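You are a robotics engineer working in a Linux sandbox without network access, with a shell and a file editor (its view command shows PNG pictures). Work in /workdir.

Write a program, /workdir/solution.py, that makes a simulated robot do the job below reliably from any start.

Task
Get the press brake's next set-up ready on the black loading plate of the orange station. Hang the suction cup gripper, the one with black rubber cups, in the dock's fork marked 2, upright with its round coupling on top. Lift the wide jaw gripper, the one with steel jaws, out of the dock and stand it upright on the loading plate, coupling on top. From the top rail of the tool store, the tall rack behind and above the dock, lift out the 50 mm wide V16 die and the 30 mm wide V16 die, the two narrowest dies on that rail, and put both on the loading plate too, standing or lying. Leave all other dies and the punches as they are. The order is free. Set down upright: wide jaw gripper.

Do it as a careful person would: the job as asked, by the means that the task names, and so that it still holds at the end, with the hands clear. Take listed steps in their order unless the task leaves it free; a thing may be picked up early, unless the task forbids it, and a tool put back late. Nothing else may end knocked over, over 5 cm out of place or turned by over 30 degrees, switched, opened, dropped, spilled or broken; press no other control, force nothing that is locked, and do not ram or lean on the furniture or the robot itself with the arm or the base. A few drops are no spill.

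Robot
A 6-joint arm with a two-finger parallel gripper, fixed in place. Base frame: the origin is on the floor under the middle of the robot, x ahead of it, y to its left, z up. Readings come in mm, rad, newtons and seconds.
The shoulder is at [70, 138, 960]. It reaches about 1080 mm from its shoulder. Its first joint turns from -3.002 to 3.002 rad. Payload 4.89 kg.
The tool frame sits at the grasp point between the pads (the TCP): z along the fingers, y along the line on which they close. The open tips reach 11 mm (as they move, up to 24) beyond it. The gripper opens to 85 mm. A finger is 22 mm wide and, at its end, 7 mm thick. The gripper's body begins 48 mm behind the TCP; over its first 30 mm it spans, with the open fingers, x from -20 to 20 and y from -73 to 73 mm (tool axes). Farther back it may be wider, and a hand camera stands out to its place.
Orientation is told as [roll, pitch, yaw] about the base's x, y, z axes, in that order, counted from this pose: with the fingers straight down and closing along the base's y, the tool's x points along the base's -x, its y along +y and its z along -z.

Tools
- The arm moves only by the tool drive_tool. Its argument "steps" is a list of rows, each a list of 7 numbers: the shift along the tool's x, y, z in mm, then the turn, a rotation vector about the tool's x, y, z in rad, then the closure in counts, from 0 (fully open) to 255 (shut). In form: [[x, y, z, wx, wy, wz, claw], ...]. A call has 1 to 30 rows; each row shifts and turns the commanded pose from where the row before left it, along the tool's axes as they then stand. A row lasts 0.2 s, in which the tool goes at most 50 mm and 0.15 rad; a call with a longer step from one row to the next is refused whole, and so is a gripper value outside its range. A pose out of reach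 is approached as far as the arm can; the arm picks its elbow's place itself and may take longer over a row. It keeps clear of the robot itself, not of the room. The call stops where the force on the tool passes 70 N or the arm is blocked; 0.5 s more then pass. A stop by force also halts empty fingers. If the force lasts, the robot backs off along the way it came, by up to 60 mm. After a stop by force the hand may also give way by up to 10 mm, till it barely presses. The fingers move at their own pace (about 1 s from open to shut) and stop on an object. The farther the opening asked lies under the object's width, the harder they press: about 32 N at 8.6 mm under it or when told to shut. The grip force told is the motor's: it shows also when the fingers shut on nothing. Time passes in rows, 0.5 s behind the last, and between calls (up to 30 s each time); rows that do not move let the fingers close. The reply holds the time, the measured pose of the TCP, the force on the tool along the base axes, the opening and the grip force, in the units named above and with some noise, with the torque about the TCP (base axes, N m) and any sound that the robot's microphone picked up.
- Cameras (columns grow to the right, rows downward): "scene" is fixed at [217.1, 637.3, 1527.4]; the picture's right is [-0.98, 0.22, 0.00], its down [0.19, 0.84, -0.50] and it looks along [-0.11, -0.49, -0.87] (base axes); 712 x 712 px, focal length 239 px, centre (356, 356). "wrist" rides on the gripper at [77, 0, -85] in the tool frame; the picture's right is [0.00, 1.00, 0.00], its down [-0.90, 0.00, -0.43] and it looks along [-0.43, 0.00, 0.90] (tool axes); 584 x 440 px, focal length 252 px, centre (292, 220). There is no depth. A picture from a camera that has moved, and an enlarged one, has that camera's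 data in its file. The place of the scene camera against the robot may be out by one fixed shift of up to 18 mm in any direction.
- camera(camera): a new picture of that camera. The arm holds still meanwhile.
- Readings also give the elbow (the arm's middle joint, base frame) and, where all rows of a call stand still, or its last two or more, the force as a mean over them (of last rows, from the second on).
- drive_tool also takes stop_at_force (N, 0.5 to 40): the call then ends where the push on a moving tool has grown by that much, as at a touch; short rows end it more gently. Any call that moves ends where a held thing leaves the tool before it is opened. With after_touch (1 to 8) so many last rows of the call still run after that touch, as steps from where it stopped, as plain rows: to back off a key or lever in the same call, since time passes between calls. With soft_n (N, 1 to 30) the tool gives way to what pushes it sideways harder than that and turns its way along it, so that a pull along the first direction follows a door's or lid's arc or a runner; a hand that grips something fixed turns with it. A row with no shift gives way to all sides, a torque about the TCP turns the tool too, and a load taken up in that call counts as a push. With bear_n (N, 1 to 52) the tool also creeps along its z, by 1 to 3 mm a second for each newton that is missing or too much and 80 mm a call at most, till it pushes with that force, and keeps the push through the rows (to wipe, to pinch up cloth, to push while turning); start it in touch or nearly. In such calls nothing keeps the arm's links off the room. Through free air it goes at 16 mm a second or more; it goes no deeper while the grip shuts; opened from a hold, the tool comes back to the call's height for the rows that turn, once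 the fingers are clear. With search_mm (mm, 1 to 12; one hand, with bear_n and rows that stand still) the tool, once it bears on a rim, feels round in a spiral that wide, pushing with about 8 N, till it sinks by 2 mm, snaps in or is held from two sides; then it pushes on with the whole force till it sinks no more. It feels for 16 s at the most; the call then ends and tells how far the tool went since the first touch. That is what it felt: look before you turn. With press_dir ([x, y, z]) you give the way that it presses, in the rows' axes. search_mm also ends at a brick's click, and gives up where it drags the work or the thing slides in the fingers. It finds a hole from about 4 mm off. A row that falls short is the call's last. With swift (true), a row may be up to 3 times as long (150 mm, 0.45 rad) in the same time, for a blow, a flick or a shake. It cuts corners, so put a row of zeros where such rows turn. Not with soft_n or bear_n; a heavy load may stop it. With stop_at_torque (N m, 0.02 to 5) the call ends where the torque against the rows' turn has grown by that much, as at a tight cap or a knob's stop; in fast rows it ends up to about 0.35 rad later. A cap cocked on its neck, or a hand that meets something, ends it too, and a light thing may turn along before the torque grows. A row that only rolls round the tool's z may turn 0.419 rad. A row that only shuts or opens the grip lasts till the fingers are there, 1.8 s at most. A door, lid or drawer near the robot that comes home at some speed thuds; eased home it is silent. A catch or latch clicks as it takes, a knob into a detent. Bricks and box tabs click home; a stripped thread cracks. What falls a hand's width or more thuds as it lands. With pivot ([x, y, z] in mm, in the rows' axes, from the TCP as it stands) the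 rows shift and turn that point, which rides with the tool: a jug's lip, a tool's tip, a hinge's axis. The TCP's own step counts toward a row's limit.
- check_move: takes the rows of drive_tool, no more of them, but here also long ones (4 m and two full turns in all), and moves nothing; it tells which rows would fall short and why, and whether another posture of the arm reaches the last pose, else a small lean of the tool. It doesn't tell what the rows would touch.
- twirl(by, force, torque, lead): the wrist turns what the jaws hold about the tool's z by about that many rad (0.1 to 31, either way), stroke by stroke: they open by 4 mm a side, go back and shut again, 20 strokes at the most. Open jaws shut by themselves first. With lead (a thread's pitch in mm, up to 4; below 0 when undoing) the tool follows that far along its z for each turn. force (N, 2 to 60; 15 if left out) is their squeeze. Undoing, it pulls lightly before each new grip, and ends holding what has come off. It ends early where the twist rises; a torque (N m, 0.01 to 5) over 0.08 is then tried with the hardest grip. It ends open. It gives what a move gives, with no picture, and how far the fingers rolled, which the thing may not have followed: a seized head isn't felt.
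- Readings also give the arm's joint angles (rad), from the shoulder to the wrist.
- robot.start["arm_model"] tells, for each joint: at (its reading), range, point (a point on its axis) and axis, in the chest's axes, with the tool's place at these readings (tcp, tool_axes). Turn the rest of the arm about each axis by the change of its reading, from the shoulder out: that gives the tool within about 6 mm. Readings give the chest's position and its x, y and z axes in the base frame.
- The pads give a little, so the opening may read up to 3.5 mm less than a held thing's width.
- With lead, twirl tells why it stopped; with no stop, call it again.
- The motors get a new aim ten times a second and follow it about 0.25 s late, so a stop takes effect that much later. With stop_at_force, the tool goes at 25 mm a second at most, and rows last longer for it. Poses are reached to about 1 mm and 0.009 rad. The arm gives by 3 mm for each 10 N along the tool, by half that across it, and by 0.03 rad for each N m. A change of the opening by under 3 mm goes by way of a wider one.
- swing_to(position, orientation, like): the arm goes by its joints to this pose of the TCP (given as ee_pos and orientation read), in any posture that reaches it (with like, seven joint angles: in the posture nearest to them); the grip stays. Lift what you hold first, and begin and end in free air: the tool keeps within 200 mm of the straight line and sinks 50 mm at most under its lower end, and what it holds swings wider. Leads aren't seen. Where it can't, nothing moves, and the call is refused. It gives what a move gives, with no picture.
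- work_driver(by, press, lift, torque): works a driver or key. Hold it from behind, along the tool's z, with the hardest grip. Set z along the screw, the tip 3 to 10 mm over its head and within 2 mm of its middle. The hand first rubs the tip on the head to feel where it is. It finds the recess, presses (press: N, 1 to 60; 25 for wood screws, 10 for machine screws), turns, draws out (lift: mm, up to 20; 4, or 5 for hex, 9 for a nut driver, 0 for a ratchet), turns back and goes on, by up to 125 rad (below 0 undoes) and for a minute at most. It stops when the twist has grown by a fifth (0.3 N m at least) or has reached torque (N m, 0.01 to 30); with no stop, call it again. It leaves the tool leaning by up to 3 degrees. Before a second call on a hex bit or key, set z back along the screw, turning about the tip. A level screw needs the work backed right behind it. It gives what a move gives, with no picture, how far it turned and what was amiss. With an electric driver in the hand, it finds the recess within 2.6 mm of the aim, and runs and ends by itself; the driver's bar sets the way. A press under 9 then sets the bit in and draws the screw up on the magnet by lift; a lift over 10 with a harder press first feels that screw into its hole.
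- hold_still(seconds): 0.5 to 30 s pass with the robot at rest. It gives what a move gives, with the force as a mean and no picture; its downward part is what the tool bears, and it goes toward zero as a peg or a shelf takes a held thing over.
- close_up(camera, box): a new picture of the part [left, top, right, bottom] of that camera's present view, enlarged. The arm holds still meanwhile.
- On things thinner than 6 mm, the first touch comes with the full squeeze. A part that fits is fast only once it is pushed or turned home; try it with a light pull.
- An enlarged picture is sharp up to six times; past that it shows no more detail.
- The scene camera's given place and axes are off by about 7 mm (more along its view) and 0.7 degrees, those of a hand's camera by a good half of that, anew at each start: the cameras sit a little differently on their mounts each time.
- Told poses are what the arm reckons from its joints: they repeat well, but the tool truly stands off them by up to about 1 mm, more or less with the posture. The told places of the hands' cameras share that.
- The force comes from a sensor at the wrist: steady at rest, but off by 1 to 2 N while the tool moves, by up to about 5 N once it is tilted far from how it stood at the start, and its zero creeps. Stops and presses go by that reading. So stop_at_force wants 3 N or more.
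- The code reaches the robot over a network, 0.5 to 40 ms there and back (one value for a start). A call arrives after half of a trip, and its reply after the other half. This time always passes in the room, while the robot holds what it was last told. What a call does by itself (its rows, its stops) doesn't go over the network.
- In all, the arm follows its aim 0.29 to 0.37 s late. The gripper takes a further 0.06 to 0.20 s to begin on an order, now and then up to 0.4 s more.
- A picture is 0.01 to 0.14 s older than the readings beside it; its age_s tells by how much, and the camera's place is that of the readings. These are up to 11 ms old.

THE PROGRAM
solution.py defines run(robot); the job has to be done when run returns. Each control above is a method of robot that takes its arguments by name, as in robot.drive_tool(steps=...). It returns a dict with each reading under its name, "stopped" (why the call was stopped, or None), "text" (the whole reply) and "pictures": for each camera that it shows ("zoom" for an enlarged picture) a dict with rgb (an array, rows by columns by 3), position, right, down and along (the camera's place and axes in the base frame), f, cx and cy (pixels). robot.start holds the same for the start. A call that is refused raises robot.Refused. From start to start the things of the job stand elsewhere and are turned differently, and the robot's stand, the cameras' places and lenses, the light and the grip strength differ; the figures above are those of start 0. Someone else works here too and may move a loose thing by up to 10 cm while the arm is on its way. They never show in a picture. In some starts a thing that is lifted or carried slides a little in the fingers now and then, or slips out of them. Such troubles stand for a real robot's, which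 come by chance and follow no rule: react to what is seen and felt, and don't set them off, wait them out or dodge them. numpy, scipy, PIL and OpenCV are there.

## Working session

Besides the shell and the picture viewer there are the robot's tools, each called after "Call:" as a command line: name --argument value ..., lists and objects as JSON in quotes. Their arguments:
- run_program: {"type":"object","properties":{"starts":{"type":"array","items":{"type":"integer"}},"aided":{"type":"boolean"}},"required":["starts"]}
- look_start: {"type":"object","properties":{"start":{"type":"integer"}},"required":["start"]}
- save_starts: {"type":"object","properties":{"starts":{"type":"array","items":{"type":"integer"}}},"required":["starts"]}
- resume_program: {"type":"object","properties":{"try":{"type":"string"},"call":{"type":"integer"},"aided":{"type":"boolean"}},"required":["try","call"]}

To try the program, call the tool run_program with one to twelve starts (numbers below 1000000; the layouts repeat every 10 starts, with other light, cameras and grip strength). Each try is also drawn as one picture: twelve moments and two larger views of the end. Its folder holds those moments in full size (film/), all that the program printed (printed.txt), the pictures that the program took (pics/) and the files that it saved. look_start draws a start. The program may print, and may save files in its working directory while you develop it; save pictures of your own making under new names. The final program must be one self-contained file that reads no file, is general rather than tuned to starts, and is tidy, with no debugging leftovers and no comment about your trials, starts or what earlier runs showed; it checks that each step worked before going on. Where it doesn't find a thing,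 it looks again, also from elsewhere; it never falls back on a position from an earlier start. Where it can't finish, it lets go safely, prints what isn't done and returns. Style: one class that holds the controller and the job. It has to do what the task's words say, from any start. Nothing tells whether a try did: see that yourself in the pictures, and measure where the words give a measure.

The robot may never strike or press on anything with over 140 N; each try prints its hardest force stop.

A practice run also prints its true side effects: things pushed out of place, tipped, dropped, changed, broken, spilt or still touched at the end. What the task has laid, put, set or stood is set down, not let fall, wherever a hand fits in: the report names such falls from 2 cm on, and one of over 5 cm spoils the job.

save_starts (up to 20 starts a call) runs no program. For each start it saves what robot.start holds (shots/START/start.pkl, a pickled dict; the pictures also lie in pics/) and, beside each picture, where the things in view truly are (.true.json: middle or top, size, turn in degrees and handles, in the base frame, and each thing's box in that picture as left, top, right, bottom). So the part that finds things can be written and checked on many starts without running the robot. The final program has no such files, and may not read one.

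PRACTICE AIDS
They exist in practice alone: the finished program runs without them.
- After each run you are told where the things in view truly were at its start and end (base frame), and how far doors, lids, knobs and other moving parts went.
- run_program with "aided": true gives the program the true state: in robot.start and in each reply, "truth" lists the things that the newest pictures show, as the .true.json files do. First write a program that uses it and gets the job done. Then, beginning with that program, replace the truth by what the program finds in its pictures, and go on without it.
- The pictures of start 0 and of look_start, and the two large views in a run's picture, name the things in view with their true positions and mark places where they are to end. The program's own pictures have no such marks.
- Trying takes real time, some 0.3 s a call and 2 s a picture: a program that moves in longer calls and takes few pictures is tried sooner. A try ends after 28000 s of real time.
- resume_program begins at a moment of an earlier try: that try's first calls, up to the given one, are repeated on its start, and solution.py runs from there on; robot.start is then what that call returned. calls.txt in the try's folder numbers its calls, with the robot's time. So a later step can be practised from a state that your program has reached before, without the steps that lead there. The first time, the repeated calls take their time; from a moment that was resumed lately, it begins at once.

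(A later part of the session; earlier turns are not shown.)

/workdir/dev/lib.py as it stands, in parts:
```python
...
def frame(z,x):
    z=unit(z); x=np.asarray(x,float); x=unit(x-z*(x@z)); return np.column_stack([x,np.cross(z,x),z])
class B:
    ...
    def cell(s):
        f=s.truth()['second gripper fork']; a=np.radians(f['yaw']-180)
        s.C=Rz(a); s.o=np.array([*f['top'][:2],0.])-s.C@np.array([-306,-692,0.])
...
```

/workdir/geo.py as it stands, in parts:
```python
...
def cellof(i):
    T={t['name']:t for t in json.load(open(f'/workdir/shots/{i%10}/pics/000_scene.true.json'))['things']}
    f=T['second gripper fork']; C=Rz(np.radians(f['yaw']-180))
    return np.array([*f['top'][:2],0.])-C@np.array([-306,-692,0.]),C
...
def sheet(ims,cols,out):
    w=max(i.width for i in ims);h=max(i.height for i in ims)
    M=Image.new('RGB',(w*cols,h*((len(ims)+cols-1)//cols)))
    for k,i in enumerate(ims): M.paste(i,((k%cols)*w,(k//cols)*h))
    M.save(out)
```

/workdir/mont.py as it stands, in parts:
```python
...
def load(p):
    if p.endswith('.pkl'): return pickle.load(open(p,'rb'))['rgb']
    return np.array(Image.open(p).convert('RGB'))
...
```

View /workdir/v/a.png

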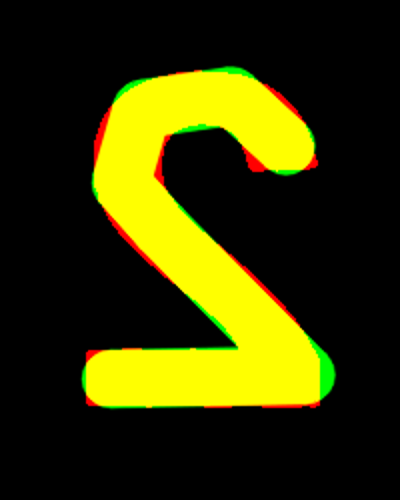

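```bash
cd /workdir; cat > dev/core.py <<'EOF'
"""Make the press brake's next set-up ready on the loading plate.

The station, the dock and the tool store form one rigid cell. The program finds it by the plate's
screws and the label of fork 2, and plans in its frame: the origin is on the floor under the middle
of the plate's loading area, y runs from the tool store to the station, z up. Every loose thing is
measured in a picture just before it is gripped. Lengths are in mm, forces in N.
"""
import cv2
import numpy as np
from scipy import ndimage
from scipy.optimize import least_squares
from scipy.spatial import cKDTree
from scipy.spatial.transform import Rotation

X, Y, Z = np.eye(3)

# The arm: first joint, link lengths, joint ranges, and the tool's axes at zero orientation.
SHOULDER = np.array([60.0, 0.0, 960.0])
UPPER_ARM, FOREARM, SIDE_OFFSET, WRIST_LINK, HAND = 425.0, 392.0, 134.0, 100.0, 242.0
JOINT_RANGE = np.array([[-2.96, 2.96], [-1.65, 1.95], [0.04, 2.86], [-1.15, 4.76], [-2.96, 2.96], [-3.05, 3.05]])
TOOL_AT_ZERO = np.diag([-1.0, 1.0, -1.0])

# The loading plate and the white screws in it.
PLATE_Z = 800.0
PLATE_MIDDLE = np.array([25.0, 0.0, PLATE_Z])
SCREWS = np.array([(x, y, PLATE_Z - 1) for x, y in [
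    (-67.4, -105.0), (-4.2, -105.0), (58.9, -105.0), (101.0, -103.9), (144.0, -102.9),
    (-67.3, -38.9), (-4.2, -38.8), (50.9, -38.8), (88.9, -36.8), (131.0, -35.8),
    (-67.3, 24.3), (-1.3, 24.3), (55.8, 24.3), (-64.3, 67.4), (3.7, 64.3), (55.7, 64.4), (7.7, 101.4), (57.8, 101.4),
    (113.0, 29.3), (113.0, 50.3), (113.0, 71.3), (113.0, 92.4), (133.0, 29.3), (133.0, 50.3), (133.0, 71.3), (133.0, 92.4)]])

# The dock: the label of fork 2, its strokes, and a hanging gripper's flange relative to that label.
LABEL = np.array([-306.0, -783.5, 800.0])
DIGIT_TWO = np.array([(8.5, -10.5), (3.1, -15.5), (-5.9, -14.2), (-8.0, -6.8), (-4.0, -2.3), (10.5, 12.4), (-9.0, 12.8)])
LABEL_TO_SEAT = np.array([0.0, 91.5, -10.0])
FINGER_ROOM = 11.0  # this far before its seat, a finger fits behind a hanging flange

# A gripper's coupling. Its place is the middle of the flange's upper face.
FLANGE_WIDTH, FLANGE_THICKNESS, FLANGE_HEIGHT = 68.0, 12.0, 122.0
FLANGE_RADIUS, BOSS_RADIUS, BOSS_HEIGHT = 33.3, 15.7, 12.0
RIM_GRIP, DEEP_GRIP = 10.0, 22.0  # how far the fingertips reach under the flange's upper face

# The dies on the top rail.
DIE_FACE_Y, DIE_TOP_Z, DIE_LENGTH, DIE_THICKNESS = -1026.0, 1495.0, 160.0, 28.0
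DIE_SECTION = (-520.0, -200.0)
DIE_GRIP_Z, DIE_LIFT_Z, RACK_FRONT_Y = 1420.0, 1460.0, -900.0
FINGER_GAP = 18.0


class SetupJob:
    """The arm's controller, its vision and the job."""

    def __init__(self, robot):
        self.robot = robot
        self.reading = robot.start
        self.origin, self.axes = np.zeros(3), np.eye(3)  # the cell in the base frame
        self.mount = np.zeros(6)  # the wrist camera's turn and shift from its told pose
        self.aim = self.measured_pose()  # the commanded pose in the base frame
        self.claw = 0
        self.sightings = []
        self.seat = None
        lens = robot.start["pictures"]["wrist"]
        position, tool = self.aim
        self.lens = lens
        self.lens_position = tool.T @ (lens["position"] - position)
        self.lens_axes = tool.T @ np.column_stack([lens["right"], lens["down"], lens["along"]])

    # ---------------------------------------------------------------- geometry

    @staticmethod
    def turn(axis, angle):
        return Rotation.from_rotvec(axis * angle).as_matrix()

    def tool_down(self, heading, lean=0.0):
        """Fingers down and the camera's side toward heading, leaning away from it (degrees)."""
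        return self.turn(Z, np.radians(heading - 180)) @ self.turn(Y, np.radians(-lean)) @ TOOL_AT_ZERO

    def tool_level(self, yaw=0.0):
        """Fingers toward the tool store, turned by yaw degrees, with the camera underneath."""
        return self.turn(Z, np.radians(yaw)) @ np.column_stack([-Z, X, -Y])

    @staticmethod
    def tip_reach(opening):
        """How far the fingertips stand beyond the TCP at this opening."""
        return np.sqrt(57.15 ** 2 - (opening / 2 - 5) ** 2) - 32.95

    def arm_pose(self, q):
        pitch = q[1] + q[2] - q[3]
        wrist = [UPPER_ARM * np.sin(q[1]) + FOREARM * np.sin(q[1] + q[2]) + WRIST_LINK * np.cos(pitch), SIDE_OFFSET,
                 UPPER_ARM * np.cos(q[1]) + FOREARM * np.cos(q[1] + q[2]) - WRIST_LINK * np.sin(pitch)]
        tool = Rotation.from_euler("ZYX", [q[0], pitch, np.pi / 2 - q[4]]).as_matrix() @ TOOL_AT_ZERO @ self.turn(Z, q[5])
        return SHOULDER + self.turn(Z, q[0]) @ wrist + HAND * tool[:, 2], tool

    def arm_joints(self, position, tool):
        """The elbow-up joint angles for a pose in the base frame."""
        wrist = position - HAND * tool[:, 2] - SHOULDER
        reach = np.sqrt(max(wrist[0] ** 2 + wrist[1] ** 2 - SIDE_OFFSET ** 2, 0.0))
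        pan = np.arctan2(wrist[1], wrist[0]) - np.arctan2(SIDE_OFFSET, reach)
        pitch, side, roll = Rotation.from_matrix(self.turn(Z, -pan) @ tool @ TOOL_AT_ZERO).as_euler("YXZ")
        out, up = reach - WRIST_LINK * np.cos(pitch), wrist[2] + WRIST_LINK * np.sin(pitch)
        bend = (out ** 2 + up ** 2 - UPPER_ARM ** 2 - FOREARM ** 2) / (2 * UPPER_ARM * FOREARM)
        elbow = np.arccos(np.clip(bend, -1, 1))
        lift = np.arctan2(out, up) - np.arctan2(FOREARM * np.sin(elbow), UPPER_ARM + FOREARM * np.cos(elbow))
        q = np.array([pan, lift, elbow, (lift + elbow - pitch + 1.3) % (2 * np.pi) - 1.3, np.pi / 2 - side, -roll])
        if reach == 0 or (q < JOINT_RANGE[:, 0]).any() or (q > JOINT_RANGE[:, 1]).any():
            raise RuntimeError("a pose is out of the arm's reach")
        return q

    # ---------------------------------------------------------------- motion

    def measured_pose(self):
        turned = Rotation.from_euler("xyz", self.reading["orientation"]).as_matrix()
        return np.array(self.reading["ee_pos"], float), turned @ TOOL_AT_ZERO

    def to_base(self, position, tool):
        return self.origin + self.axes @ np.asarray(position, float), self.axes @ tool

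    @property
    def position(self):
        return self.axes.T @ (self.measured_pose()[0] - self.origin)

    @property
    def tool(self):
        return self.axes.T @ self.aim[1]

    def follow(self, poses, **options):
        """Drive through poses in the base frame. Returns whether the robot stopped on the way."""
        for first in range(0, len(poses), 30):
            path = [self.aim] + poses[first:first + 30]
            rows = [[*map(float, a[1].T @ (b[0] - a[0])), *map(float, Rotation.from_matrix(a[1].T @ b[1]).as_rotvec()), self.claw]
                    for a, b in zip(path, path[1:])]
            self.reading = self.robot.drive_tool(steps=rows, **options)
            if self.reading["stopped"]:
                position, tool = self.measured_pose()
                self.aim = position, path[0][1] if np.allclose(path[0][1], path[-1][1], atol=1e-3) else tool
                return True
            self.aim = path[-1]
        return False

    def glide(self, pose_at, step):
        """Follow pose_at(0..1) with a soft start and end. Returns whether the robot stopped on the way."""
        samples = [pose_at(s) for s in np.linspace(0, 1, 21)]
        rows = max(max(np.linalg.norm(b[0] - a[0]) / step, Rotation.from_matrix(a[1].T @ b[1]).magnitude() / 0.135)
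                   for a, b in zip(samples, samples[1:])) * 20
        count = int(np.ceil(rows)) + 3
        speed = np.minimum(1, np.minimum(np.arange(1, count + 1), np.arange(count, 0, -1)) / 3)
        return self.follow([pose_at(s) for s in np.cumsum(speed) / speed.sum()] + [pose_at(1.0)])

    def straight_path(self, goal):
        position, tool = self.aim
        rotation = Rotation.from_matrix(tool.T @ goal[1]).as_rotvec()
        return lambda s: (position + s * (goal[0] - position), tool @ self.turn(rotation, s))

    def joint_path(self, goal):
        first, last = self.arm_joints(*self.aim), self.arm_joints(*goal)
        return lambda s: self.arm_pose(first + s * (last - first))

    def move(self, position, tool=None, step=45.0, sweep=False):
        """Go through free air to a pose in the cell, in a line or by the joints, and make sure of the arrival."""
        goal = self.to_base(position, self.tool if tool is None else tool)
        path = self.joint_path if sweep else self.straight_path
        for _ in range(3):
            if self.glide(path(goal), step):
                raise RuntimeError(f"a move was stopped: {self.reading['stopped']}")
            reached, turned = self.measured_pose()
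            miss, skew = np.linalg.norm(reached - goal[0]), Rotation.from_matrix(turned.T @ goal[1]).magnitude()
            if miss < 1.5 and skew < 0.02:
                return
            self.aim = reached, goal[1] if skew < 0.02 else turned
        if miss > 4 or skew > 0.04:
            raise RuntimeError("the arm fell short of a pose")

    def feel(self, position, force, step=5.0):
        """Go slowly in a line to a position in the cell. Returns whether something was touched on the way."""
        goal = self.to_base(position, self.tool)
        path, count = self.straight_path(goal), int(np.linalg.norm(goal[0] - self.aim[0]) / step) + 1
        return self.follow([path(s) for s in np.linspace(0, 1, count + 1)[1:]], stop_at_force=force)

    def rest(self, rows=3):
        self.follow([self.aim] * rows)

    def set_opening(self, opening):
        self.claw = int(np.interp(opening, [0, 8.7, 31.2, 58.5, 75.6, 85], [255, 230, 160, 80, 30, 0]))
        self.rest()

    def holds(self, width):
        return self.claw == 255 and width - 5 < self.reading["gripper_width"] < width + 2.5

    def rise(self, height):
        if self.position[2] < height - 2:
            self.move([*self.position[:2], height])

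    # ---------------------------------------------------------------- pictures

    @staticmethod
    def make_view(picture, camera):
        axes = np.column_stack([picture["right"], picture["down"], picture["along"]])
        return dict(picture, camera=camera, position=np.array(picture["position"], float), axes=axes)

    def look(self, camera="wrist"):
        return self.make_view(self.robot.camera(camera=camera)["pictures"][camera], camera)

    def close_up(self, view, pixels):
        """An enlarged picture of the part of a camera's present view that holds these pixels."""
        size = np.array(view["rgb"].shape[1::-1])
        low = np.clip(pixels.min(0), 0, size - 60)
        high = np.clip(pixels.max(0), low + 60, size)
        reply = self.robot.close_up(camera=view["camera"], box=[int(v) for v in (*low, *high)])
        return self.make_view(reply["pictures"]["zoom"], view["camera"])

    def look_at(self, middle, half):
        """An enlarged wrist picture of the box round a point of the cell."""
        position, tool = self.measured_pose()
        view = dict(self.lens, camera="wrist", position=position + tool @ self.lens_position, axes=tool @ self.lens_axes)
        corners = np.array(np.meshgrid([-1, 1], [-1, 1], [-1, 1])).reshape(3, -1).T
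        return self.close_up(view, self.project(view, middle + corners * half))

    def view_from(self, target, distance, tool):
        """Bring the wrist camera to a distance from a point of the cell, with that point in the picture's middle."""
        self.move(target - tool @ (self.lens_position + distance * self.lens_axes[:, 2]), tool, sweep=True)

    def camera_pose(self, view):
        """A picture's place and axes in the cell."""
        mount = self.mount if view["camera"] == "wrist" else np.zeros(6)
        position = view["position"] + view["axes"] @ mount[3:]
        return self.axes.T @ (position - self.origin), self.axes.T @ view["axes"] @ self.turn(mount[:3], 1.0)

    def project(self, view, points):
        position, axes = self.camera_pose(view)
        seen = (np.asarray(points, float) - position) @ axes
        return view["f"] * seen[..., :2] / np.maximum(seen[..., 2:], 1e-3) + [view["cx"], view["cy"]]

    def on_level(self, view, pixels, height):
        """Where the rays through these pixels meet a level plane."""
        position, axes = self.camera_pose(view)
        flat = (pixels - [view["cx"], view["cy"]]) / view["f"]
        rays = flat @ axes[:, :2].T + axes[:, 2]
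        return position + rays * (height - position[2]) / np.minimum(rays[..., 2:], -1e-3)

    def flatten(self, view, middle, half, pitch, axes=(X, Y)):
        """The picture as it lies on a plane of the cell, and each of its pixels' place there."""
        across, down = (np.arange(-int(h / pitch), int(h / pitch) + 1) * pitch for h in np.broadcast_to(half, 2))
        places = middle + across[None, :, None] * axes[0] + down[:, None, None] * axes[1]
        pixels = np.clip(self.project(view, places) - 0.5, -1e4, 1e4).astype(np.float32)
        image = cv2.remap(view["rgb"], pixels[..., 0], pixels[..., 1], cv2.INTER_LINEAR, borderMode=cv2.BORDER_REPLICATE)
        return image.astype(np.float32), places

    @staticmethod
    def polar(radius, pitch):
        """Distance and bearing of the cells of a square filter."""
        reach = int(radius / pitch) + 2
        y, x = np.mgrid[-reach:reach + 1, -reach:reach + 1] * pitch
        return np.hypot(x, y).astype(np.float32), np.arctan2(y, x).astype(np.float32)

    # ---------------------------------------------------------------- finding things

    def find_screws(self, view, middle, half, pitch, contrast):
        """The places of white rings on a dark ground at the plate's level."""
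        image, places = self.flatten(view, np.array([*middle[:2], SCREWS[0, 2]]), half, pitch)
        white, bright = image.min(2), image.max(2)
        radius, bearing = self.polar(10.5, pitch)
        ring, ground = [], []
        for angle in np.arange(6) * np.pi / 3:
            sector = np.cos(bearing - angle) > 0.86
            for results, source, inner, outer in ((ring, white, 3.2, 6.2), (ground, bright, 8.3, 10.5)):
                weights = (sector & (radius >= inner) & (radius <= outer)).astype(np.float32)
                results.append(cv2.filter2D(source, -1, weights / weights.sum()))
        light, dark = np.min(ring, 0), np.max(ground, 0)
        score = (light - dark) / (np.mean(ring, 0) + 20)
        found = []
        for row, column in np.argwhere((score > contrast) & (score == ndimage.maximum_filter(score, int(10 / pitch)))):
            spot = np.array([column, row], float)
            for _ in range(3):
                patch = cv2.getRectSubPix(white, radius.shape, tuple(spot))
                cover = np.clip(2 * (patch - dark[row, column]) / (light - dark)[row, column] - 0.5, 0, 1)
                cover = np.where(radius < 4.5, 1, cover) * (radius < 9)
                spot += np.array(ndimage.center_of_mass(cover))[::-1] - radius.shape[0] // 2
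            found.append(places[0, 0] + pitch * np.array([*spot, 0]))
        return np.reshape(found, (-1, 3))

    def match_screws(self, found):
        """Lay the plate's screw pattern over the places found: its turn, its shift and the matched pairs, or None."""
        if len(found) < 11:
            return None
        best = (0, None, None)
        for angle in np.radians(np.arange(0, 360, 1.5)):
            shifts = (found[:, None] - SCREWS @ self.turn(Z, angle).T).reshape(-1, 3)
            votes = cKDTree(shifts).query_ball_point(shifts, 6.0, return_length=True)
            if votes.max() > best[0]:
                best = (votes.max(), angle, shifts[votes.argmax()])
        _, angle, shift = best
        for _ in range(3):
            distance, screws = cKDTree(SCREWS @ self.turn(Z, angle).T + shift).query(found)
            near = distance < 7
            seen, known = found[near], SCREWS[screws[near]]
            spread = (known - known.mean(0)).T @ (seen - seen.mean(0))
            angle = np.arctan2(spread[0, 1] - spread[1, 0], spread[0, 0] + spread[1, 1])
            shift = seen.mean(0) - self.turn(Z, angle) @ known.mean(0)
        return (angle, shift, seen, known) if len(seen) >= 11 else None

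    def adopt_plate(self, view, middle, half):
        """Search a picture for the plate and, if it is there, move the cell's frame onto it."""
        match = self.match_screws(self.find_screws(view, middle, half, 1.0, 0.15))
        if match:
            self.origin = self.origin + self.axes @ match[1]
            self.axes = self.axes @ self.turn(Z, match[0])
        return match is not None

    def search_station(self, view):
        """Enlarge the orange parts of a picture that lie within reach, till one shows the plate."""
        red, green, blue = cv2.blur(view["rgb"], (3, 3)).astype(float).transpose(2, 0, 1)
        pixels = np.argwhere((red > 60) & (red > 1.4 * green) & (red > 1.8 * blue))[::3, ::-1] + 0.5
        places = self.on_level(view, pixels, PLATE_Z)
        places = places[np.linalg.norm(self.origin + places @ self.axes.T - SHOULDER, axis=1) < 1150]
        for _ in range(3):
            if len(places) < 20:
                break
            crowds = cKDTree(places).query_ball_point(places[::len(places) // 200 + 1], 170)
            middle = places[max(crowds, key=len)].mean(0)
            rim = middle + 330 * np.array([self.turn(Z, angle) @ X for angle in np.arange(12) * np.pi / 6])
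            if self.adopt_plate(self.close_up(view, self.project(view, rim)), middle, 400):
                return True
            places = places[np.linalg.norm(places - middle, axis=1) > 200]
        return False

    def find_label(self, view):
        """Where the picture shows the digit 2 on the dock, or None."""
        pitch = 0.25
        image, places = self.flatten(view, LABEL, 50, pitch)
        digit = np.zeros((177, 145), np.uint8)
        strokes = np.round(DIGIT_TWO / pitch + [72, 88]).astype(np.int32)
        cv2.polylines(digit, [strokes], False, 255, int(5.6 / pitch), cv2.LINE_AA)
        _, score, _, corner = cv2.minMaxLoc(cv2.matchTemplate(image.min(2), digit.astype(np.float32), cv2.TM_CCOEFF_NORMED))
        return places[corner[1] + 88, corner[0] + 72] if score > 0.75 else None

    def circle_score(self, view, middle, half, radius, pitch):
        """For each place on a level plane: how much of a circle round it runs along edges."""
        margin = int(radius / pitch) + 3
        image, places = self.flatten(view, middle, np.asarray(half) + (margin + 1e-6) * pitch, pitch)
        smooth = cv2.GaussianBlur(np.log(image.mean(2) + 12), (0, 0), 1.0)
        gx, gy = cv2.Sobel(smooth, -1, 1, 0) / 8, cv2.Sobel(smooth, -1, 0, 1) / 8
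        slope = np.hypot(gx, gy) + 1e-6
        weight = np.minimum(slope / 0.03, 1) / slope ** 2
        distance, bearing = self.polar(radius, pitch)
        ring = np.exp(-((distance - radius) / pitch) ** 2 / 2)
        ring /= ring.sum()
        score = (cv2.filter2D((gx * gx - gy * gy) * weight, -1, ring * np.cos(2 * bearing))
                 + cv2.filter2D(2 * gx * gy * weight, -1, ring * np.sin(2 * bearing)))
        return score[margin:-margin, margin:-margin], places[margin:-margin, margin:-margin]

    def find_coupling(self, views, middle, half, rises=(0.0,), pitch=0.5):
        """The place of an upright gripper's coupling near middle, at one of these rises above it, or None."""
        best, place = 0.0, None
        for rise in rises:
            total = 0
            for view in views:
                boss, _ = self.circle_score(view, middle + (rise + BOSS_HEIGHT) * Z, half, BOSS_RADIUS, pitch)
                flange, places = self.circle_score(view, middle + rise * Z, half, FLANGE_RADIUS, pitch)
                total = total + (flange + boss) / (2 * len(views))
            if total.max() > best:
                best, place = total.max(), places[np.unravel_index(total.argmax(), total.shape)]
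        self.note("coupling", best, place)
        return place if best > 0.4 else None

    def find_dies(self, view):
        """The left and right x of each die's bright face on the top rail."""
        middle = np.array([np.mean(DIE_SECTION), DIE_FACE_Y, DIE_TOP_Z])
        bands = []
        for drop in (22, 90):
            image, places = self.flatten(view, middle - drop * Z, (np.ptp(DIE_SECTION) / 2, 8), 0.25, (X, Z))
            profile = np.median(image.mean(2), axis=0)
            lit = profile > np.maximum(0.5 * ndimage.maximum_filter1d(profile, 41), 0.25 * profile.max())
            spans = [places[0, run[0], 0] for run in ndimage.find_objects(ndimage.label(lit)[0])]
            bands.append(np.array([(span[0], span[-1]) for span in spans if len(span) > 30]).reshape(-1, 2))
        dies = [(upper + lower) / 2 for upper in bands[0] for lower in bands[1] if np.abs(upper - lower).max() < 2.5]
        self.note("dies", np.round(dies, 1).tolist())
        return dies

    def note(self, *what):
        pass

    # ---------------------------------------------------------------- surveying the cell

    def locate_station(self):
        """Find the plate roughly: in the scene picture, else by looking round with the wrist camera."""
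        if self.search_station(self.make_view(self.robot.start["pictures"]["scene"], "scene")):
            return
        self.rise(1230)
        joints = self.arm_joints(*self.aim)
        for roll in (0.0, 1.3, 2.6, -1.3, -2.6):
            self.move(*self.arm_pose(np.append(joints[:5], roll)), sweep=True)
            if self.search_station(self.look()):
                return
        if not self.search_station(self.look("scene")):
            raise RuntimeError("the loading plate was not found")

    def calibrate(self):
        """Fit the cell's pose and the wrist camera's mount to all landmarks seen so far."""
        origin, axes = self.origin, self.axes

        def misfit(guess):
            self.mount, self.origin, self.axes = guess[:6], origin + guess[6:9], axes @ self.turn(Z, guess[9])
            parts = [guess[:3] / 0.007, guess[3:6] / 4, self.origin[2:]]
            for view, pixels, points, tolerance in self.sightings:
                scale = np.linalg.norm(points - self.camera_pose(view)[0], axis=1, keepdims=True) / view["f"]
                parts.append(((self.project(view, points) - pixels) * scale / tolerance).ravel())
            return np.concatenate(parts)

        fit = least_squares(misfit, np.append(self.mount, np.zeros(4)), loss="soft_l1", x_scale="jac")
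        typical = np.median(np.abs(misfit(fit.x)))
        self.note("calibrated", typical, self.mount * [1e3, 1e3, 1e3, 1, 1, 1], self.origin, np.degrees(np.arctan2(self.axes[1, 0], self.axes[0, 0])))
        if typical > 3:
            raise RuntimeError("the pictures of the cell do not agree")

    def survey_plate(self):
        """Measure the plate and the wrist camera's mount from several sides."""
        self.rise(1150)
        for heading in (200, 270, 130):
            self.view_from(PLATE_MIDDLE, 480, self.tool_down(heading))
            if self.adopt_plate(self.look_at(PLATE_MIDDLE, (230, 230, 0)), PLATE_MIDDLE, 280):
                break
        else:
            raise RuntimeError("the loading plate was not found from above")
        for heading, lean in ((120, -12), (180, 0), (280, 20), (240, -25), (320, 0), (90, 10), (200, -20)):
            self.view_from(PLATE_MIDDLE, 370, self.tool_down(heading, lean))
            view = self.look_at(PLATE_MIDDLE, (135, 135, 0))
            match = self.match_screws(self.find_screws(view, PLATE_MIDDLE, 165, 0.5, 0.4))
            if match and abs(match[0]) < 0.1:
                self.sightings.append((view, self.project(view, match[2]), match[3], 0.3))
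            if len(self.sightings) == 4:
                break
        if len(self.sightings) < 3:
            raise RuntimeError("too few of the plate's screws were seen")
        self.calibrate()

    def survey_dock(self):
        """Find the fork marked 2 and check that it is free."""
        self.rise(1050)
        labels = []
        for heading, lean in ((90, 0), (180, -22), (135, -10), (45, 0)):
            self.view_from(LABEL + 45 * Y, 290, self.tool_down(heading, lean))
            view = self.look_at(LABEL + 45 * Y, (55, 95, 10))
            place = self.find_label(view)
            if place is not None:
                labels.append((view, self.project(view, [place]), LABEL[None], 0.4))
            if len(labels) == 2:
                break
        else:
            raise RuntimeError("the fork marked 2 was not found")
        self.sightings += labels
        self.calibrate()
        view, pixels = labels[-1][:2]
        self.seat = self.on_level(view, pixels, LABEL[2])[0] + LABEL_TO_SEAT
        self.note("seat", self.seat, [self.on_level(v, p, LABEL[2])[0] for v, p, _, _ in labels])
        if self.find_coupling([view], self.seat, 20) is not None:
            raise RuntimeError("the fork marked 2 is taken")

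    # ---------------------------------------------------------------- the grippers

    def over_coupling(self, place, depth):
        """The TCP's position at which the shut fingertips are this deep under a flange's upper face."""
        return place + (self.tip_reach(FLANGE_WIDTH) - depth) * Z

    def grip_coupling(self, place, depth, opening):
        """Look at a coupling from just above it, and grip its flange. Returns its place, or None."""
        self.set_opening(opening)
        for _ in range(3):
            self.move(place + 60 * Z)
            seen = self.find_coupling([self.look_at(place, (50, 50, 0))], place, 15)
            if seen is None:
                return None
            place, moved = seen, np.linalg.norm(seen - place)
            if moved < 6:
                break
        self.move(place + 35 * Z)
        if not self.feel(self.over_coupling(place, depth), 6):
            self.set_opening(0)
            if self.holds(FLANGE_WIDTH):
                return place
        self.set_opening(opening)
        self.rise(place[2] + 60)
        return None

    def held_coupling(self):
        """The held flange's offset from the TCP, as the wrist camera shows it."""
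        view = self.look_at(self.position - 4 * Z, (45, 45, 12))
        place = self.find_coupling([view], self.position, 12, np.arange(-16.0, 14.0))
        if place is None:
            raise RuntimeError("the gripper in the hand was not seen")
        self.note("held offset", place - self.position)
        return place - self.position

    def set_down(self, position):
        """Lower what is held till it rests, which is expected with the TCP at this position."""
        if not (self.feel(position + 4 * Z, 5) or self.feel(position - 8 * Z, 5, step=1.0)):
            raise RuntimeError("the held thing found no support")
        self.note("set down", self.position - position)
        if self.position[2] > position[2] + 12:
            raise RuntimeError("the held thing met something on its way down")

    def shift_in_fork(self, place, goal):
        """Move a hanging gripper along its fork, holding the flange by its rim above the prongs."""
        place = self.grip_coupling(place, RIM_GRIP, 77)
        if place is None:
            raise RuntimeError("the hanging gripper could not be gripped")
        self.move(self.over_coupling(place, RIM_GRIP) + 4 * Z, step=3)
        self.feel(self.over_coupling(goal, RIM_GRIP) + 4 * Z, 10, step=2)
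        self.set_down(self.over_coupling(goal, RIM_GRIP))
        self.set_opening(77)

    def hang_suction_gripper(self):
        standing = PLATE_MIDDLE + FLANGE_HEIGHT * Z
        for heading in (240, 300, 200, 270):
            self.rise(1050)
            self.view_from(standing, 280, self.tool_down(heading, -10))
            place = self.find_coupling([self.look_at(standing, (160, 160, 0))], standing, 140, pitch=0.8)
            if place is not None:
                self.move(place + 100 * Z, self.tool_down(240), sweep=True)
                if self.grip_coupling(place, DEEP_GRIP, 85) is not None:
                    break
        else:
            raise RuntimeError("the suction cup gripper could not be picked up")
        self.move(self.position + 25 * Z, step=8)
        self.rise(1020)
        front = self.seat + 95 * Y
        self.move(front + 130 * Z, self.tool_down(180), sweep=True)
        self.move(front + 20 * Z)
        offset = self.held_coupling()
        parked = self.seat + FINGER_ROOM * Y
        self.move(front - 15 * Y + 6 * Z - offset)
        if self.feel(parked + 6 * Z - offset, 8):
            raise RuntimeError("the suction cup gripper did not go into the fork")
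        self.set_down(parked - offset)
        self.set_opening(76)
        self.rise(parked[2] + 60)
        self.shift_in_fork(parked, self.seat)
        self.rise(self.seat[2] + 80)
        hung = self.find_coupling([self.look_at(self.seat, (50, 50, 0))], self.seat, 15)
        if hung is None or np.linalg.norm(hung - self.seat) > 8:
            raise RuntimeError("the suction cup gripper does not hang in its fork")
        self.set_opening(85)

    def fetch_wide_jaw_gripper(self):
        self.rise(1050)
        row = self.seat + 130 * X
        self.view_from(row, 300, self.tool_down(160, -10))
        place = self.find_coupling([self.look_at(row, (110, 70, 0))], row, (70, 25), pitch=0.8)
        if place is None:
            raise RuntimeError("the wide jaw gripper was not found in the dock")
        self.move(place + 100 * Z, self.tool_down(180), sweep=True)
        parked = np.array([place[0], self.seat[1] + FINGER_ROOM, place[2]])
        self.shift_in_fork(place, parked)
        self.rise(parked[2] + 60)
        place = self.grip_coupling(parked, DEEP_GRIP, 76)
        if place is None:
            raise RuntimeError("the wide jaw gripper could not be gripped")
        self.move(self.position + 5 * Z, step=3)
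        if self.feel(self.position + 80 * Y, 10):
            raise RuntimeError("the wide jaw gripper did not come out of its fork")
        self.move(self.position + 40 * Y + 60 * Z)
        self.rise(1020)
        goal = np.array([5.0, 72.0, PLATE_Z + FLANGE_HEIGHT])
        self.move(goal + 100 * Z, self.tool_down(270), sweep=True)
        self.move(goal + 50 * Z)
        offset = self.held_coupling()
        self.move(goal + 35 * Z - offset)
        self.set_down(goal - offset)
        self.set_opening(85)
        self.move(self.position + 70 * Z, step=15)
        if self.find_coupling([self.look_at(goal, (50, 50, 0))], goal, 15) is None:
            raise RuntimeError("the wide jaw gripper does not stand on the plate")

    # ---------------------------------------------------------------- the dies

    def go_to_rack_hub(self):
        self.move([-330, -700, 1250], self.tool_down(95), sweep=True)

    def measure_die(self, width, near):
        """Look at the rail from before it. Returns the die's middle and the gaps to its left and right."""
        for x in (near, near + 35, near - 35):
            self.move([x, RACK_FRONT_Y, DIE_LIFT_Z], self.tool_level(), sweep=True)
            dies = self.find_dies(self.look_at([np.mean(DIE_SECTION), DIE_FACE_Y, DIE_TOP_Z - 60], (165, 0, 70)))
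            for left, right in dies:
                if abs(right - left + 1 - width) < 3:
                    middle = (left + right) / 2
                    before = max([edge for _, edge in dies if edge < left], default=DIE_SECTION[0])
                    after = min([edge for edge, _ in dies if edge > right], default=DIE_SECTION[1])
                    return middle, middle - width / 2 - before, after - middle - width / 2
        raise RuntimeError(f"the {width:.0f} mm die was not found on the top rail")

    def slide_die(self, edge, distance):
        """Hook a fingertip's corner into the joint at a die's right edge and draw the die to the left."""
        tool = self.tool_level(36)
        self.set_opening(75.6)
        corner = tool @ [0, 37.8, self.tip_reach(75.6)]
        start = np.array([edge + 4.5, DIE_FACE_Y, DIE_TOP_Z - 112]) - corner
        self.move(start + 70 * Y, tool)
        self.move(start + 10 * Y, step=20)
        if not self.feel(start - 8 * Y, 3, step=1.0):
            raise RuntimeError("the finger did not find the dies' face")
        self.note("touch", self.position + corner)
        along, press = tool.T @ -X, [float(v) for v in tool.T @ -Y]
        for stride in [0.0] + [0.2] * 3 + [0.5] * 10:
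            rows = [[*map(float, stride * along), 0, 0, 0, self.claw]] * 20
            self.reading = self.robot.drive_tool(steps=rows if stride else rows[:5], bear_n=7, press_dir=press)
            self.note("slide", self.position + corner, self.axes.T @ self.reading["contact_force"], self.reading["stopped"])
            if self.reading["stopped"] or start[0] - self.position[0] > distance + 5:
                break
        self.aim = self.measured_pose()[0], self.aim[1]
        self.move(self.position + 3 * X + 12 * Y, step=5)
        self.move(self.position + 60 * Y)

    def fetch_die(self, width, spot):
        self.rise(1050)
        self.go_to_rack_hub()
        middle = np.mean(DIE_SECTION) - 30
        for _ in range(6):
            self.set_opening(85)
            middle, left, right = self.measure_die(width, middle)
            if right < FINGER_GAP:
                self.slide_die(middle + width / 2, FINGER_GAP + 6 - right)
                continue
            grasp = np.array([middle, DIE_FACE_Y - DIE_THICKNESS + 3 + self.tip_reach(width), DIE_GRIP_Z])
            self.set_opening(width + 9)
            self.move(grasp + 40 * Y)
            if not self.feel(grasp, 5):
                self.set_opening(0)
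                if self.holds(width):
                    break
                self.set_opening(width + 9)
            self.move(self.position + 60 * Y, step=15)
        else:
            raise RuntimeError(f"the {width:.0f} mm die could not be gripped")
        self.feel([*grasp[:2], DIE_LIFT_Z], 35)
        self.move([grasp[0], RACK_FRONT_Y, DIE_LIFT_Z], step=30)
        self.look()
        self.go_to_rack_hub()
        self.move([*spot, 1050], self.tool_down(270), sweep=True)
        self.move([*spot, PLATE_Z + 75])
        self.look()
        self.set_down(np.array([*spot, PLATE_Z + 3 + self.tip_reach(width)]))
        self.set_opening(width + 9)
        self.move(self.position + 50 * Z, step=15)
        self.rise(1050)
        self.set_opening(85)
        self.look_at(PLATE_MIDDLE, (135, 135, 0))

    def run(self):
        self.locate_station()
        self.survey_plate()
        self.survey_dock()
        self.hang_suction_gripper()
        self.fetch_die(30.0, (45.0, -22.0))
        self.fetch_die(50.0, (-43.0, -22.0))
        self.fetch_wide_jaw_gripper()
        self.rise(1150)
        self.look()


def run(robot):
    SetupJob(robot).run()
EOF
cat > dev/tail.py <<'EOF'


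# ---- development wrapper
import pickle, traceback, time
np.set_printoptions(suppress=True, linewidth=200, precision=2)
class Dev(SetupJob):
    n = 0
    def note(self, *what):
        print('   ', *[np.round(w, 2) if isinstance(w, (float, np.floating, np.ndarray)) else w for w in what])
    def keep(self, v):
        Dev.n += 1
        d = dict(v, origin=self.origin, cell=self.axes, mount=self.mount, tcp=self.position, tool=self.tool, width=self.reading['gripper_width'])
        pickle.dump(d, open('v%03d.pkl' % Dev.n, 'wb')); print('  pic', Dev.n, v['camera'], round(v['f']))
        return v
    def look(self, *a): return self.keep(super().look(*a))
    def close_up(self, *a): return self.keep(super().close_up(*a))
    def follow(self, poses, **o):
        import inspect
        st = super().follow(poses, **o); r = self.reading
        who = '/'.join(f.function for f in inspect.stack()[1:4] if f.function not in ('glide',))
        print('%6.1f %-42s' % (r['clock'], who), self.position.round(1), 'e', (self.axes.T @ (self.measured_pose()[0] - self.aim[0])).round(1), 'F', (self.axes.T @ r['contact_force']).round(1), 'w', r['gripper_width'], r['stopped'] or '', {k: v for k, v in r.items() if 'sound' in k} or '')
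        return st
def run(robot):
    job = Dev(robot)
    try:
        job.run()
    except Exception:
        print(traceback.format_exc()); print(job.reading['text'])
EOF
cat > loc.py <<'EOF'
import sys,time; sys.path.insert(0,'dev')
from core import *
from geo import cellof
import pickle
from PIL import Image,ImageDraw
class R: pass
ims=[]
for i in range(30):
    r=R(); r.start=pickle.load(open(f'shots/{i}/start.pkl','rb')); j=SetupJob(r); o,C=cellof(i)
    v=j.make_view(r.start['pictures']['scene'],'scene'); im=Image.fromarray(v['rgb']); d=ImageDraw.Draw(im); boxes=[]
    def cu(view,px): boxes.append((*px.min(0),*px.max(0))); return view
    j.close_up=cu; t=time.time(); ok=j.search_station(v)
    for k,b in enumerate(boxes): d.rectangle(np.clip(b,-1e3,2e3).tolist(),outline=[(0,255,0),(255,255,0),(255,0,0)][k],width=3)
    ims.append(im.resize((320,320)))
    print(i,ok,len(boxes),(j.origin-o).round(0) if ok else '',np.degrees(np.arctan2(*(C.T@j.axes)[1::-1,0])).round(1) if ok else '',round(time.time()-t,1))
from geo import sheet
sheet(ims,6,'v/a.png')
EOF
python3 loc.py
```

```text
0 True 1 [-18.  -5.   0.] -0.2 0.7
1 True 1 [  7. -10.   0.] 0.1 0.7
2 True 1 [10.  4.  0.] 0.1 0.6
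3 True 1 [8. 9. 0.] 0.7 0.6
4 True 1 [  3. -12.   0.] -0.0 0.6
5 True 1 [-5.  6.  0.] -1.0 0.5
6 True 1 [-20.  27.   0.] 0.9 0.5
7 True 1 [-7. -8.  0.] -0.7 0.6
8 True 1 [-15.   2.   0.] -0.3 0.6
9 True 1 [-17.   3.   0.] -0.2 0.6
10 True 1 [9. 1. 0.] 0.3 0.5
11 True 1 [29.  6.  0.] -0.1 0.7
12 True 1 [ 4. -5.  0.] -0.5 0.7
13 True 1 [-8.  5.  0.] -0.4 0.6
14 True 1 [3. 6. 0.] 0.0 0.6
15 True 1 [20. -0.  0.] -0.2 0.6
16 True 1 [-17.   6.   0.] -0.1 0.7
17 True 1 [ 2. 21.  0.] 1.0 0.6
18 True 1 [-8. 19.  0.] 0.2 0.6
19 True 1 [-12.   1.   0.] -0.0 0.6
20 True 1 [17.  2.  0.] -0.4 0.5
21 True 1 [ 8. -0.  0.] 0.2 0.7
22 True 1 [13.  7.  0.] -0.3 0.6
23 True 1 [-2. 10.  0.] 0.4 0.6
24 True 1 [-23.   9.   0.] 0.5 0.6
25 True 1 [10. -3.  0.] 0.1 0.5
26 True 1 [ -8. -27.   0.] -0.1 0.5
27 True 1 [-7. 11.  0.] -0.6 0.5
28 False 3   1.2
29 True 1 [ 9. 11.  0.] 1.1 0.6
```

View /workdir/v/a.png

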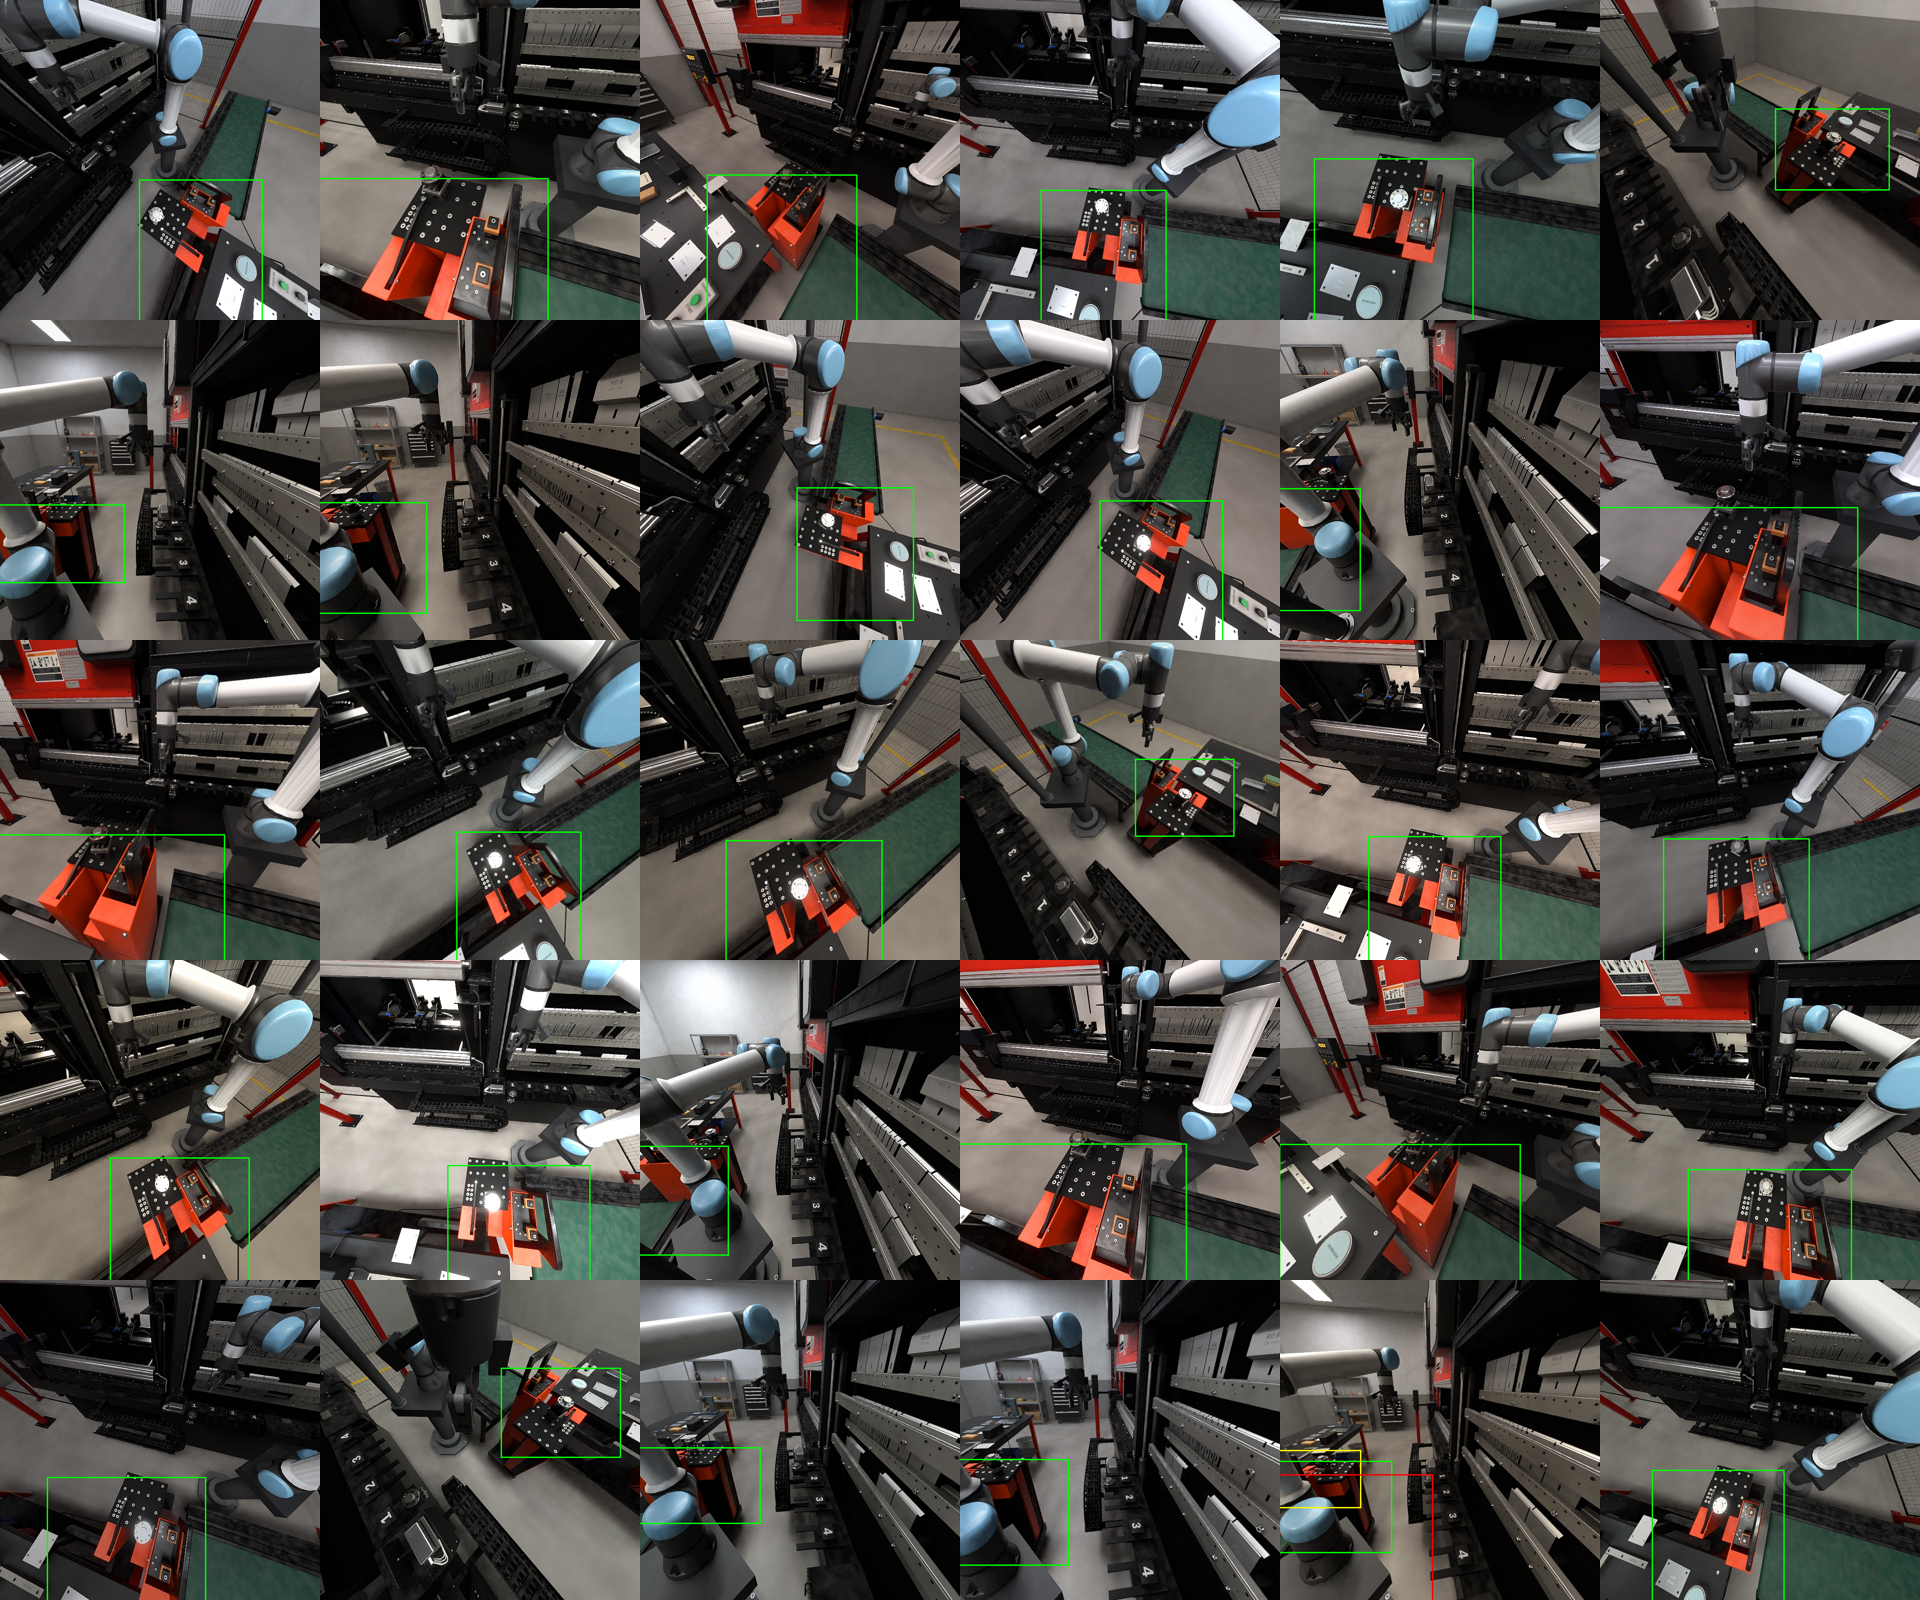

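```bash
cd /workdir; python3 - <<'EOF'
s=open('dev/core.py').read()
s=s.replace("middle + 330 * np.array","middle + 400 * np.array")
s=s.replace("if self.adopt_plate(self.close_up(view, self.project(view, rim)), middle, 400):","if self.adopt_plate(view, middle, 450) or self.adopt_plate(self.close_up(view, self.project(view, rim)), middle, 450):")
open('dev/core.py','w').write(s)
EOF
cat dev/core.py dev/tail.py > solution.py
```

```text
(no output)
```

Call:
run_program --starts '[2]'

```text
start 2: the program ran to its end; ended at 315 s after 149 calls; force stops 0; side effects: gripper is still touched; picture: runs/015_start2/film.png
truly, at the start (base frame, mm): suction cup gripper middle [725.0, 314.0, 867.0], turned -163.0 degrees; second gripper fork top [394.0, -432.0, 668.0], turned 180.0 degrees; wide jaw gripper middle [545.0, -432.0, 735.0], turned -180.0 degrees; black loading plate top [700.0, 260.0, 800.0], turned 180.0 degrees; vee-sixteen die middle [345.0, -780.0, 1415.0], turned 180.0 degrees; vee-sixteen die middle [284.0, -780.0, 1415.0], turned 180.0 degrees; tool lift middle [57.0, -687.0, 1129.0], slid to -0.0 (shut 0.0, open 420.0); vee-twenty die middle [346.0, -780.0, 1151.0], turned 180.0 degrees; vee-twenty die middle [207.0, -780.0, 1151.0], turned 180.0 degrees; vee-twenty die middle [423.0, -780.0, 1151.0], turned 180.0 degrees; vee-twenty die middle [426.0, -780.0, 892.0], turned 180.0 degrees; vee-twenty die middle [147.0, -780.0, 892.0], turned 180.0 degrees; vee-sixteen die middle [139.0, -780.0, 1151.0], turned 180.0 degrees; vee-twenty die middle [526.0, -780.0, 1151.0], turned 180.0 degrees
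truly, at the end (base frame, mm): suction cup gripper middle [395.0, -432.0, 735.0], turned 137.0 degrees; second gripper fork top [394.0, -432.0, 668.0], turned 180.0 degrees; wide jaw gripper middle [704.0, 332.0, 895.0], turned -90.0 degrees; black loading plate top [700.0, 260.0, 800.0], turned 180.0 degrees; vee-sixteen die middle [657.0, 233.0, 814.0], turned 0.0 degrees; vee-sixteen die middle [744.0, 233.0, 814.0], turned 0.0 degrees; thickness feeler arm middle [792.0, 366.0, 808.0], turned to -0.0 degrees (shut 0.0, open 40.0); degreaser pad middle [707.0, 710.0, 776.0], turned 180.0 degrees; thin steel cover plate middle [850.0, 685.0, 761.0], turned 176.0 degrees
truly, parts that move: tool lift slides from 0 (shut) to 420 (open) mm: -0 at the start, -0 to -0 on the way, -0 at the end; thickness feeler arm turns from 0 (shut) to 40 (open) degrees: -0 at the start, -0 to -0 on the way, -0 at the end
-0.8 -0.7  3.1] F [ -0.4  -0.3 -11.3] w 67.6  
 295.3 move/fetch_wide_jaw_gripper                [-155.3 -682.1  791.4] e [ 0.4 -0.1  1.4] F [ -0.3   0.  -10.2] w 67.6  
 299.1 feel/fetch_wide_jaw_gripper/run            [-154.6 -601.5  792.6] e [0.7 0.6 1.2] F [ -0.4  -0.7 -10.3] w 67.6  
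 301.0 move/fetch_wide_jaw_gripper                [-154.  -561.1  853.5] e [0.6 0.4 0.9] F [ -0.2  -0.4 -11. ] w 67.6  
 303.3 move/rise                                  [-153.5 -560.  1021.1] e [0.5 1.1 1.1] F [ -0.1  -0.7 -11.1] w 67.6  
 305.0 move/rise                                  [-153.4 -561.5 1020.6] e [ 0.6 -0.4  0.6] F [ -0.2  -0.3 -10.8] w 67.6  
 310.1 move/fetch_wide_jaw_gripper                [   5.8   71.6 1021.2] e [ 0.8 -0.4 -0.8] F [ -0.1  -0.4 -10.5] w 67.6  
 312.0 move/fetch_wide_jaw_gripper                [  5.5  71.1 971.2] e [ 0.5 -0.9 -0.8] F [ -0.2  -0.2 -10.2] w 67.6  
  pic 25 wrist 508
    coupling 0.73 [  6.05  73.06 975.19]
    held offset [0.5 2.  4. ]
 314.1 move/fetch_wide_jaw_gripper                [  4.5  69.  952.3] e [ 0.  -1.  -0.7] F [ -0.6  -0.2 -10.1] w 67.6  
 315.4 feel/set_down/fetch_wide_jaw_gripper       [  5.2  69.4 945.1] e [0. 0. 0.] F [-0.  -0.2 -7.7] w 67.6 stopped in row 4: the force on the tool changed by as much as was asked; the commanded pose now lies on the row's line, as far along as the tool got 
    set down [ 0.74 -0.63 27.09]
Traceback (most recent call last):
  File "solution.py", line 687, in run
    job.run()
    ~~~~~~~^^
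  File "solution.py", line 655, in run
    self.fetch_wide_jaw_gripper()
    ~~~~~~~~~~~~~~~~~~~~~~~~~~~^^
  File "solution.py", line 567, in fetch_wide_jaw_gripper
    self.set_down(goal - offset)
    ~~~~~~~~~~~~~^^^^^^^^^^^^^^^
  File "solution.py", line 499, in set_down
    raise RuntimeError("the held thing met something on its way down")
RuntimeError: the held thing met something on its way down

clock: 315.4
ee_pos: [704.2, 331.4, 945.7]
orientation: [0.005, -0.002, 1.572]
contact_force: [0.0, -0.2, -7.7]
wrist_torque: [0.07, 0.01, -0.03]
gripper_width: 67.6
grip_force: 34.3
joint angles: [0.288, 0.6, 0.0, 1.288, 1.885, 1.569, -1.285]
elbow: [288.0, 74.9, 1311.0]
joints allow a turn about the tool's z of: [4.189, -1.745]
chest position: [0.1, -0.0, 960.0]
chest axes: [[1.0, 0.0, -0.0002], [0.0, 1.0, -0.0001], [0.0002, 0.0001, 1.0]]
stopped in row 4: the force on the tool changed by as much as was asked; the commanded pose now lies on the row's line, as far along as the tool got
```

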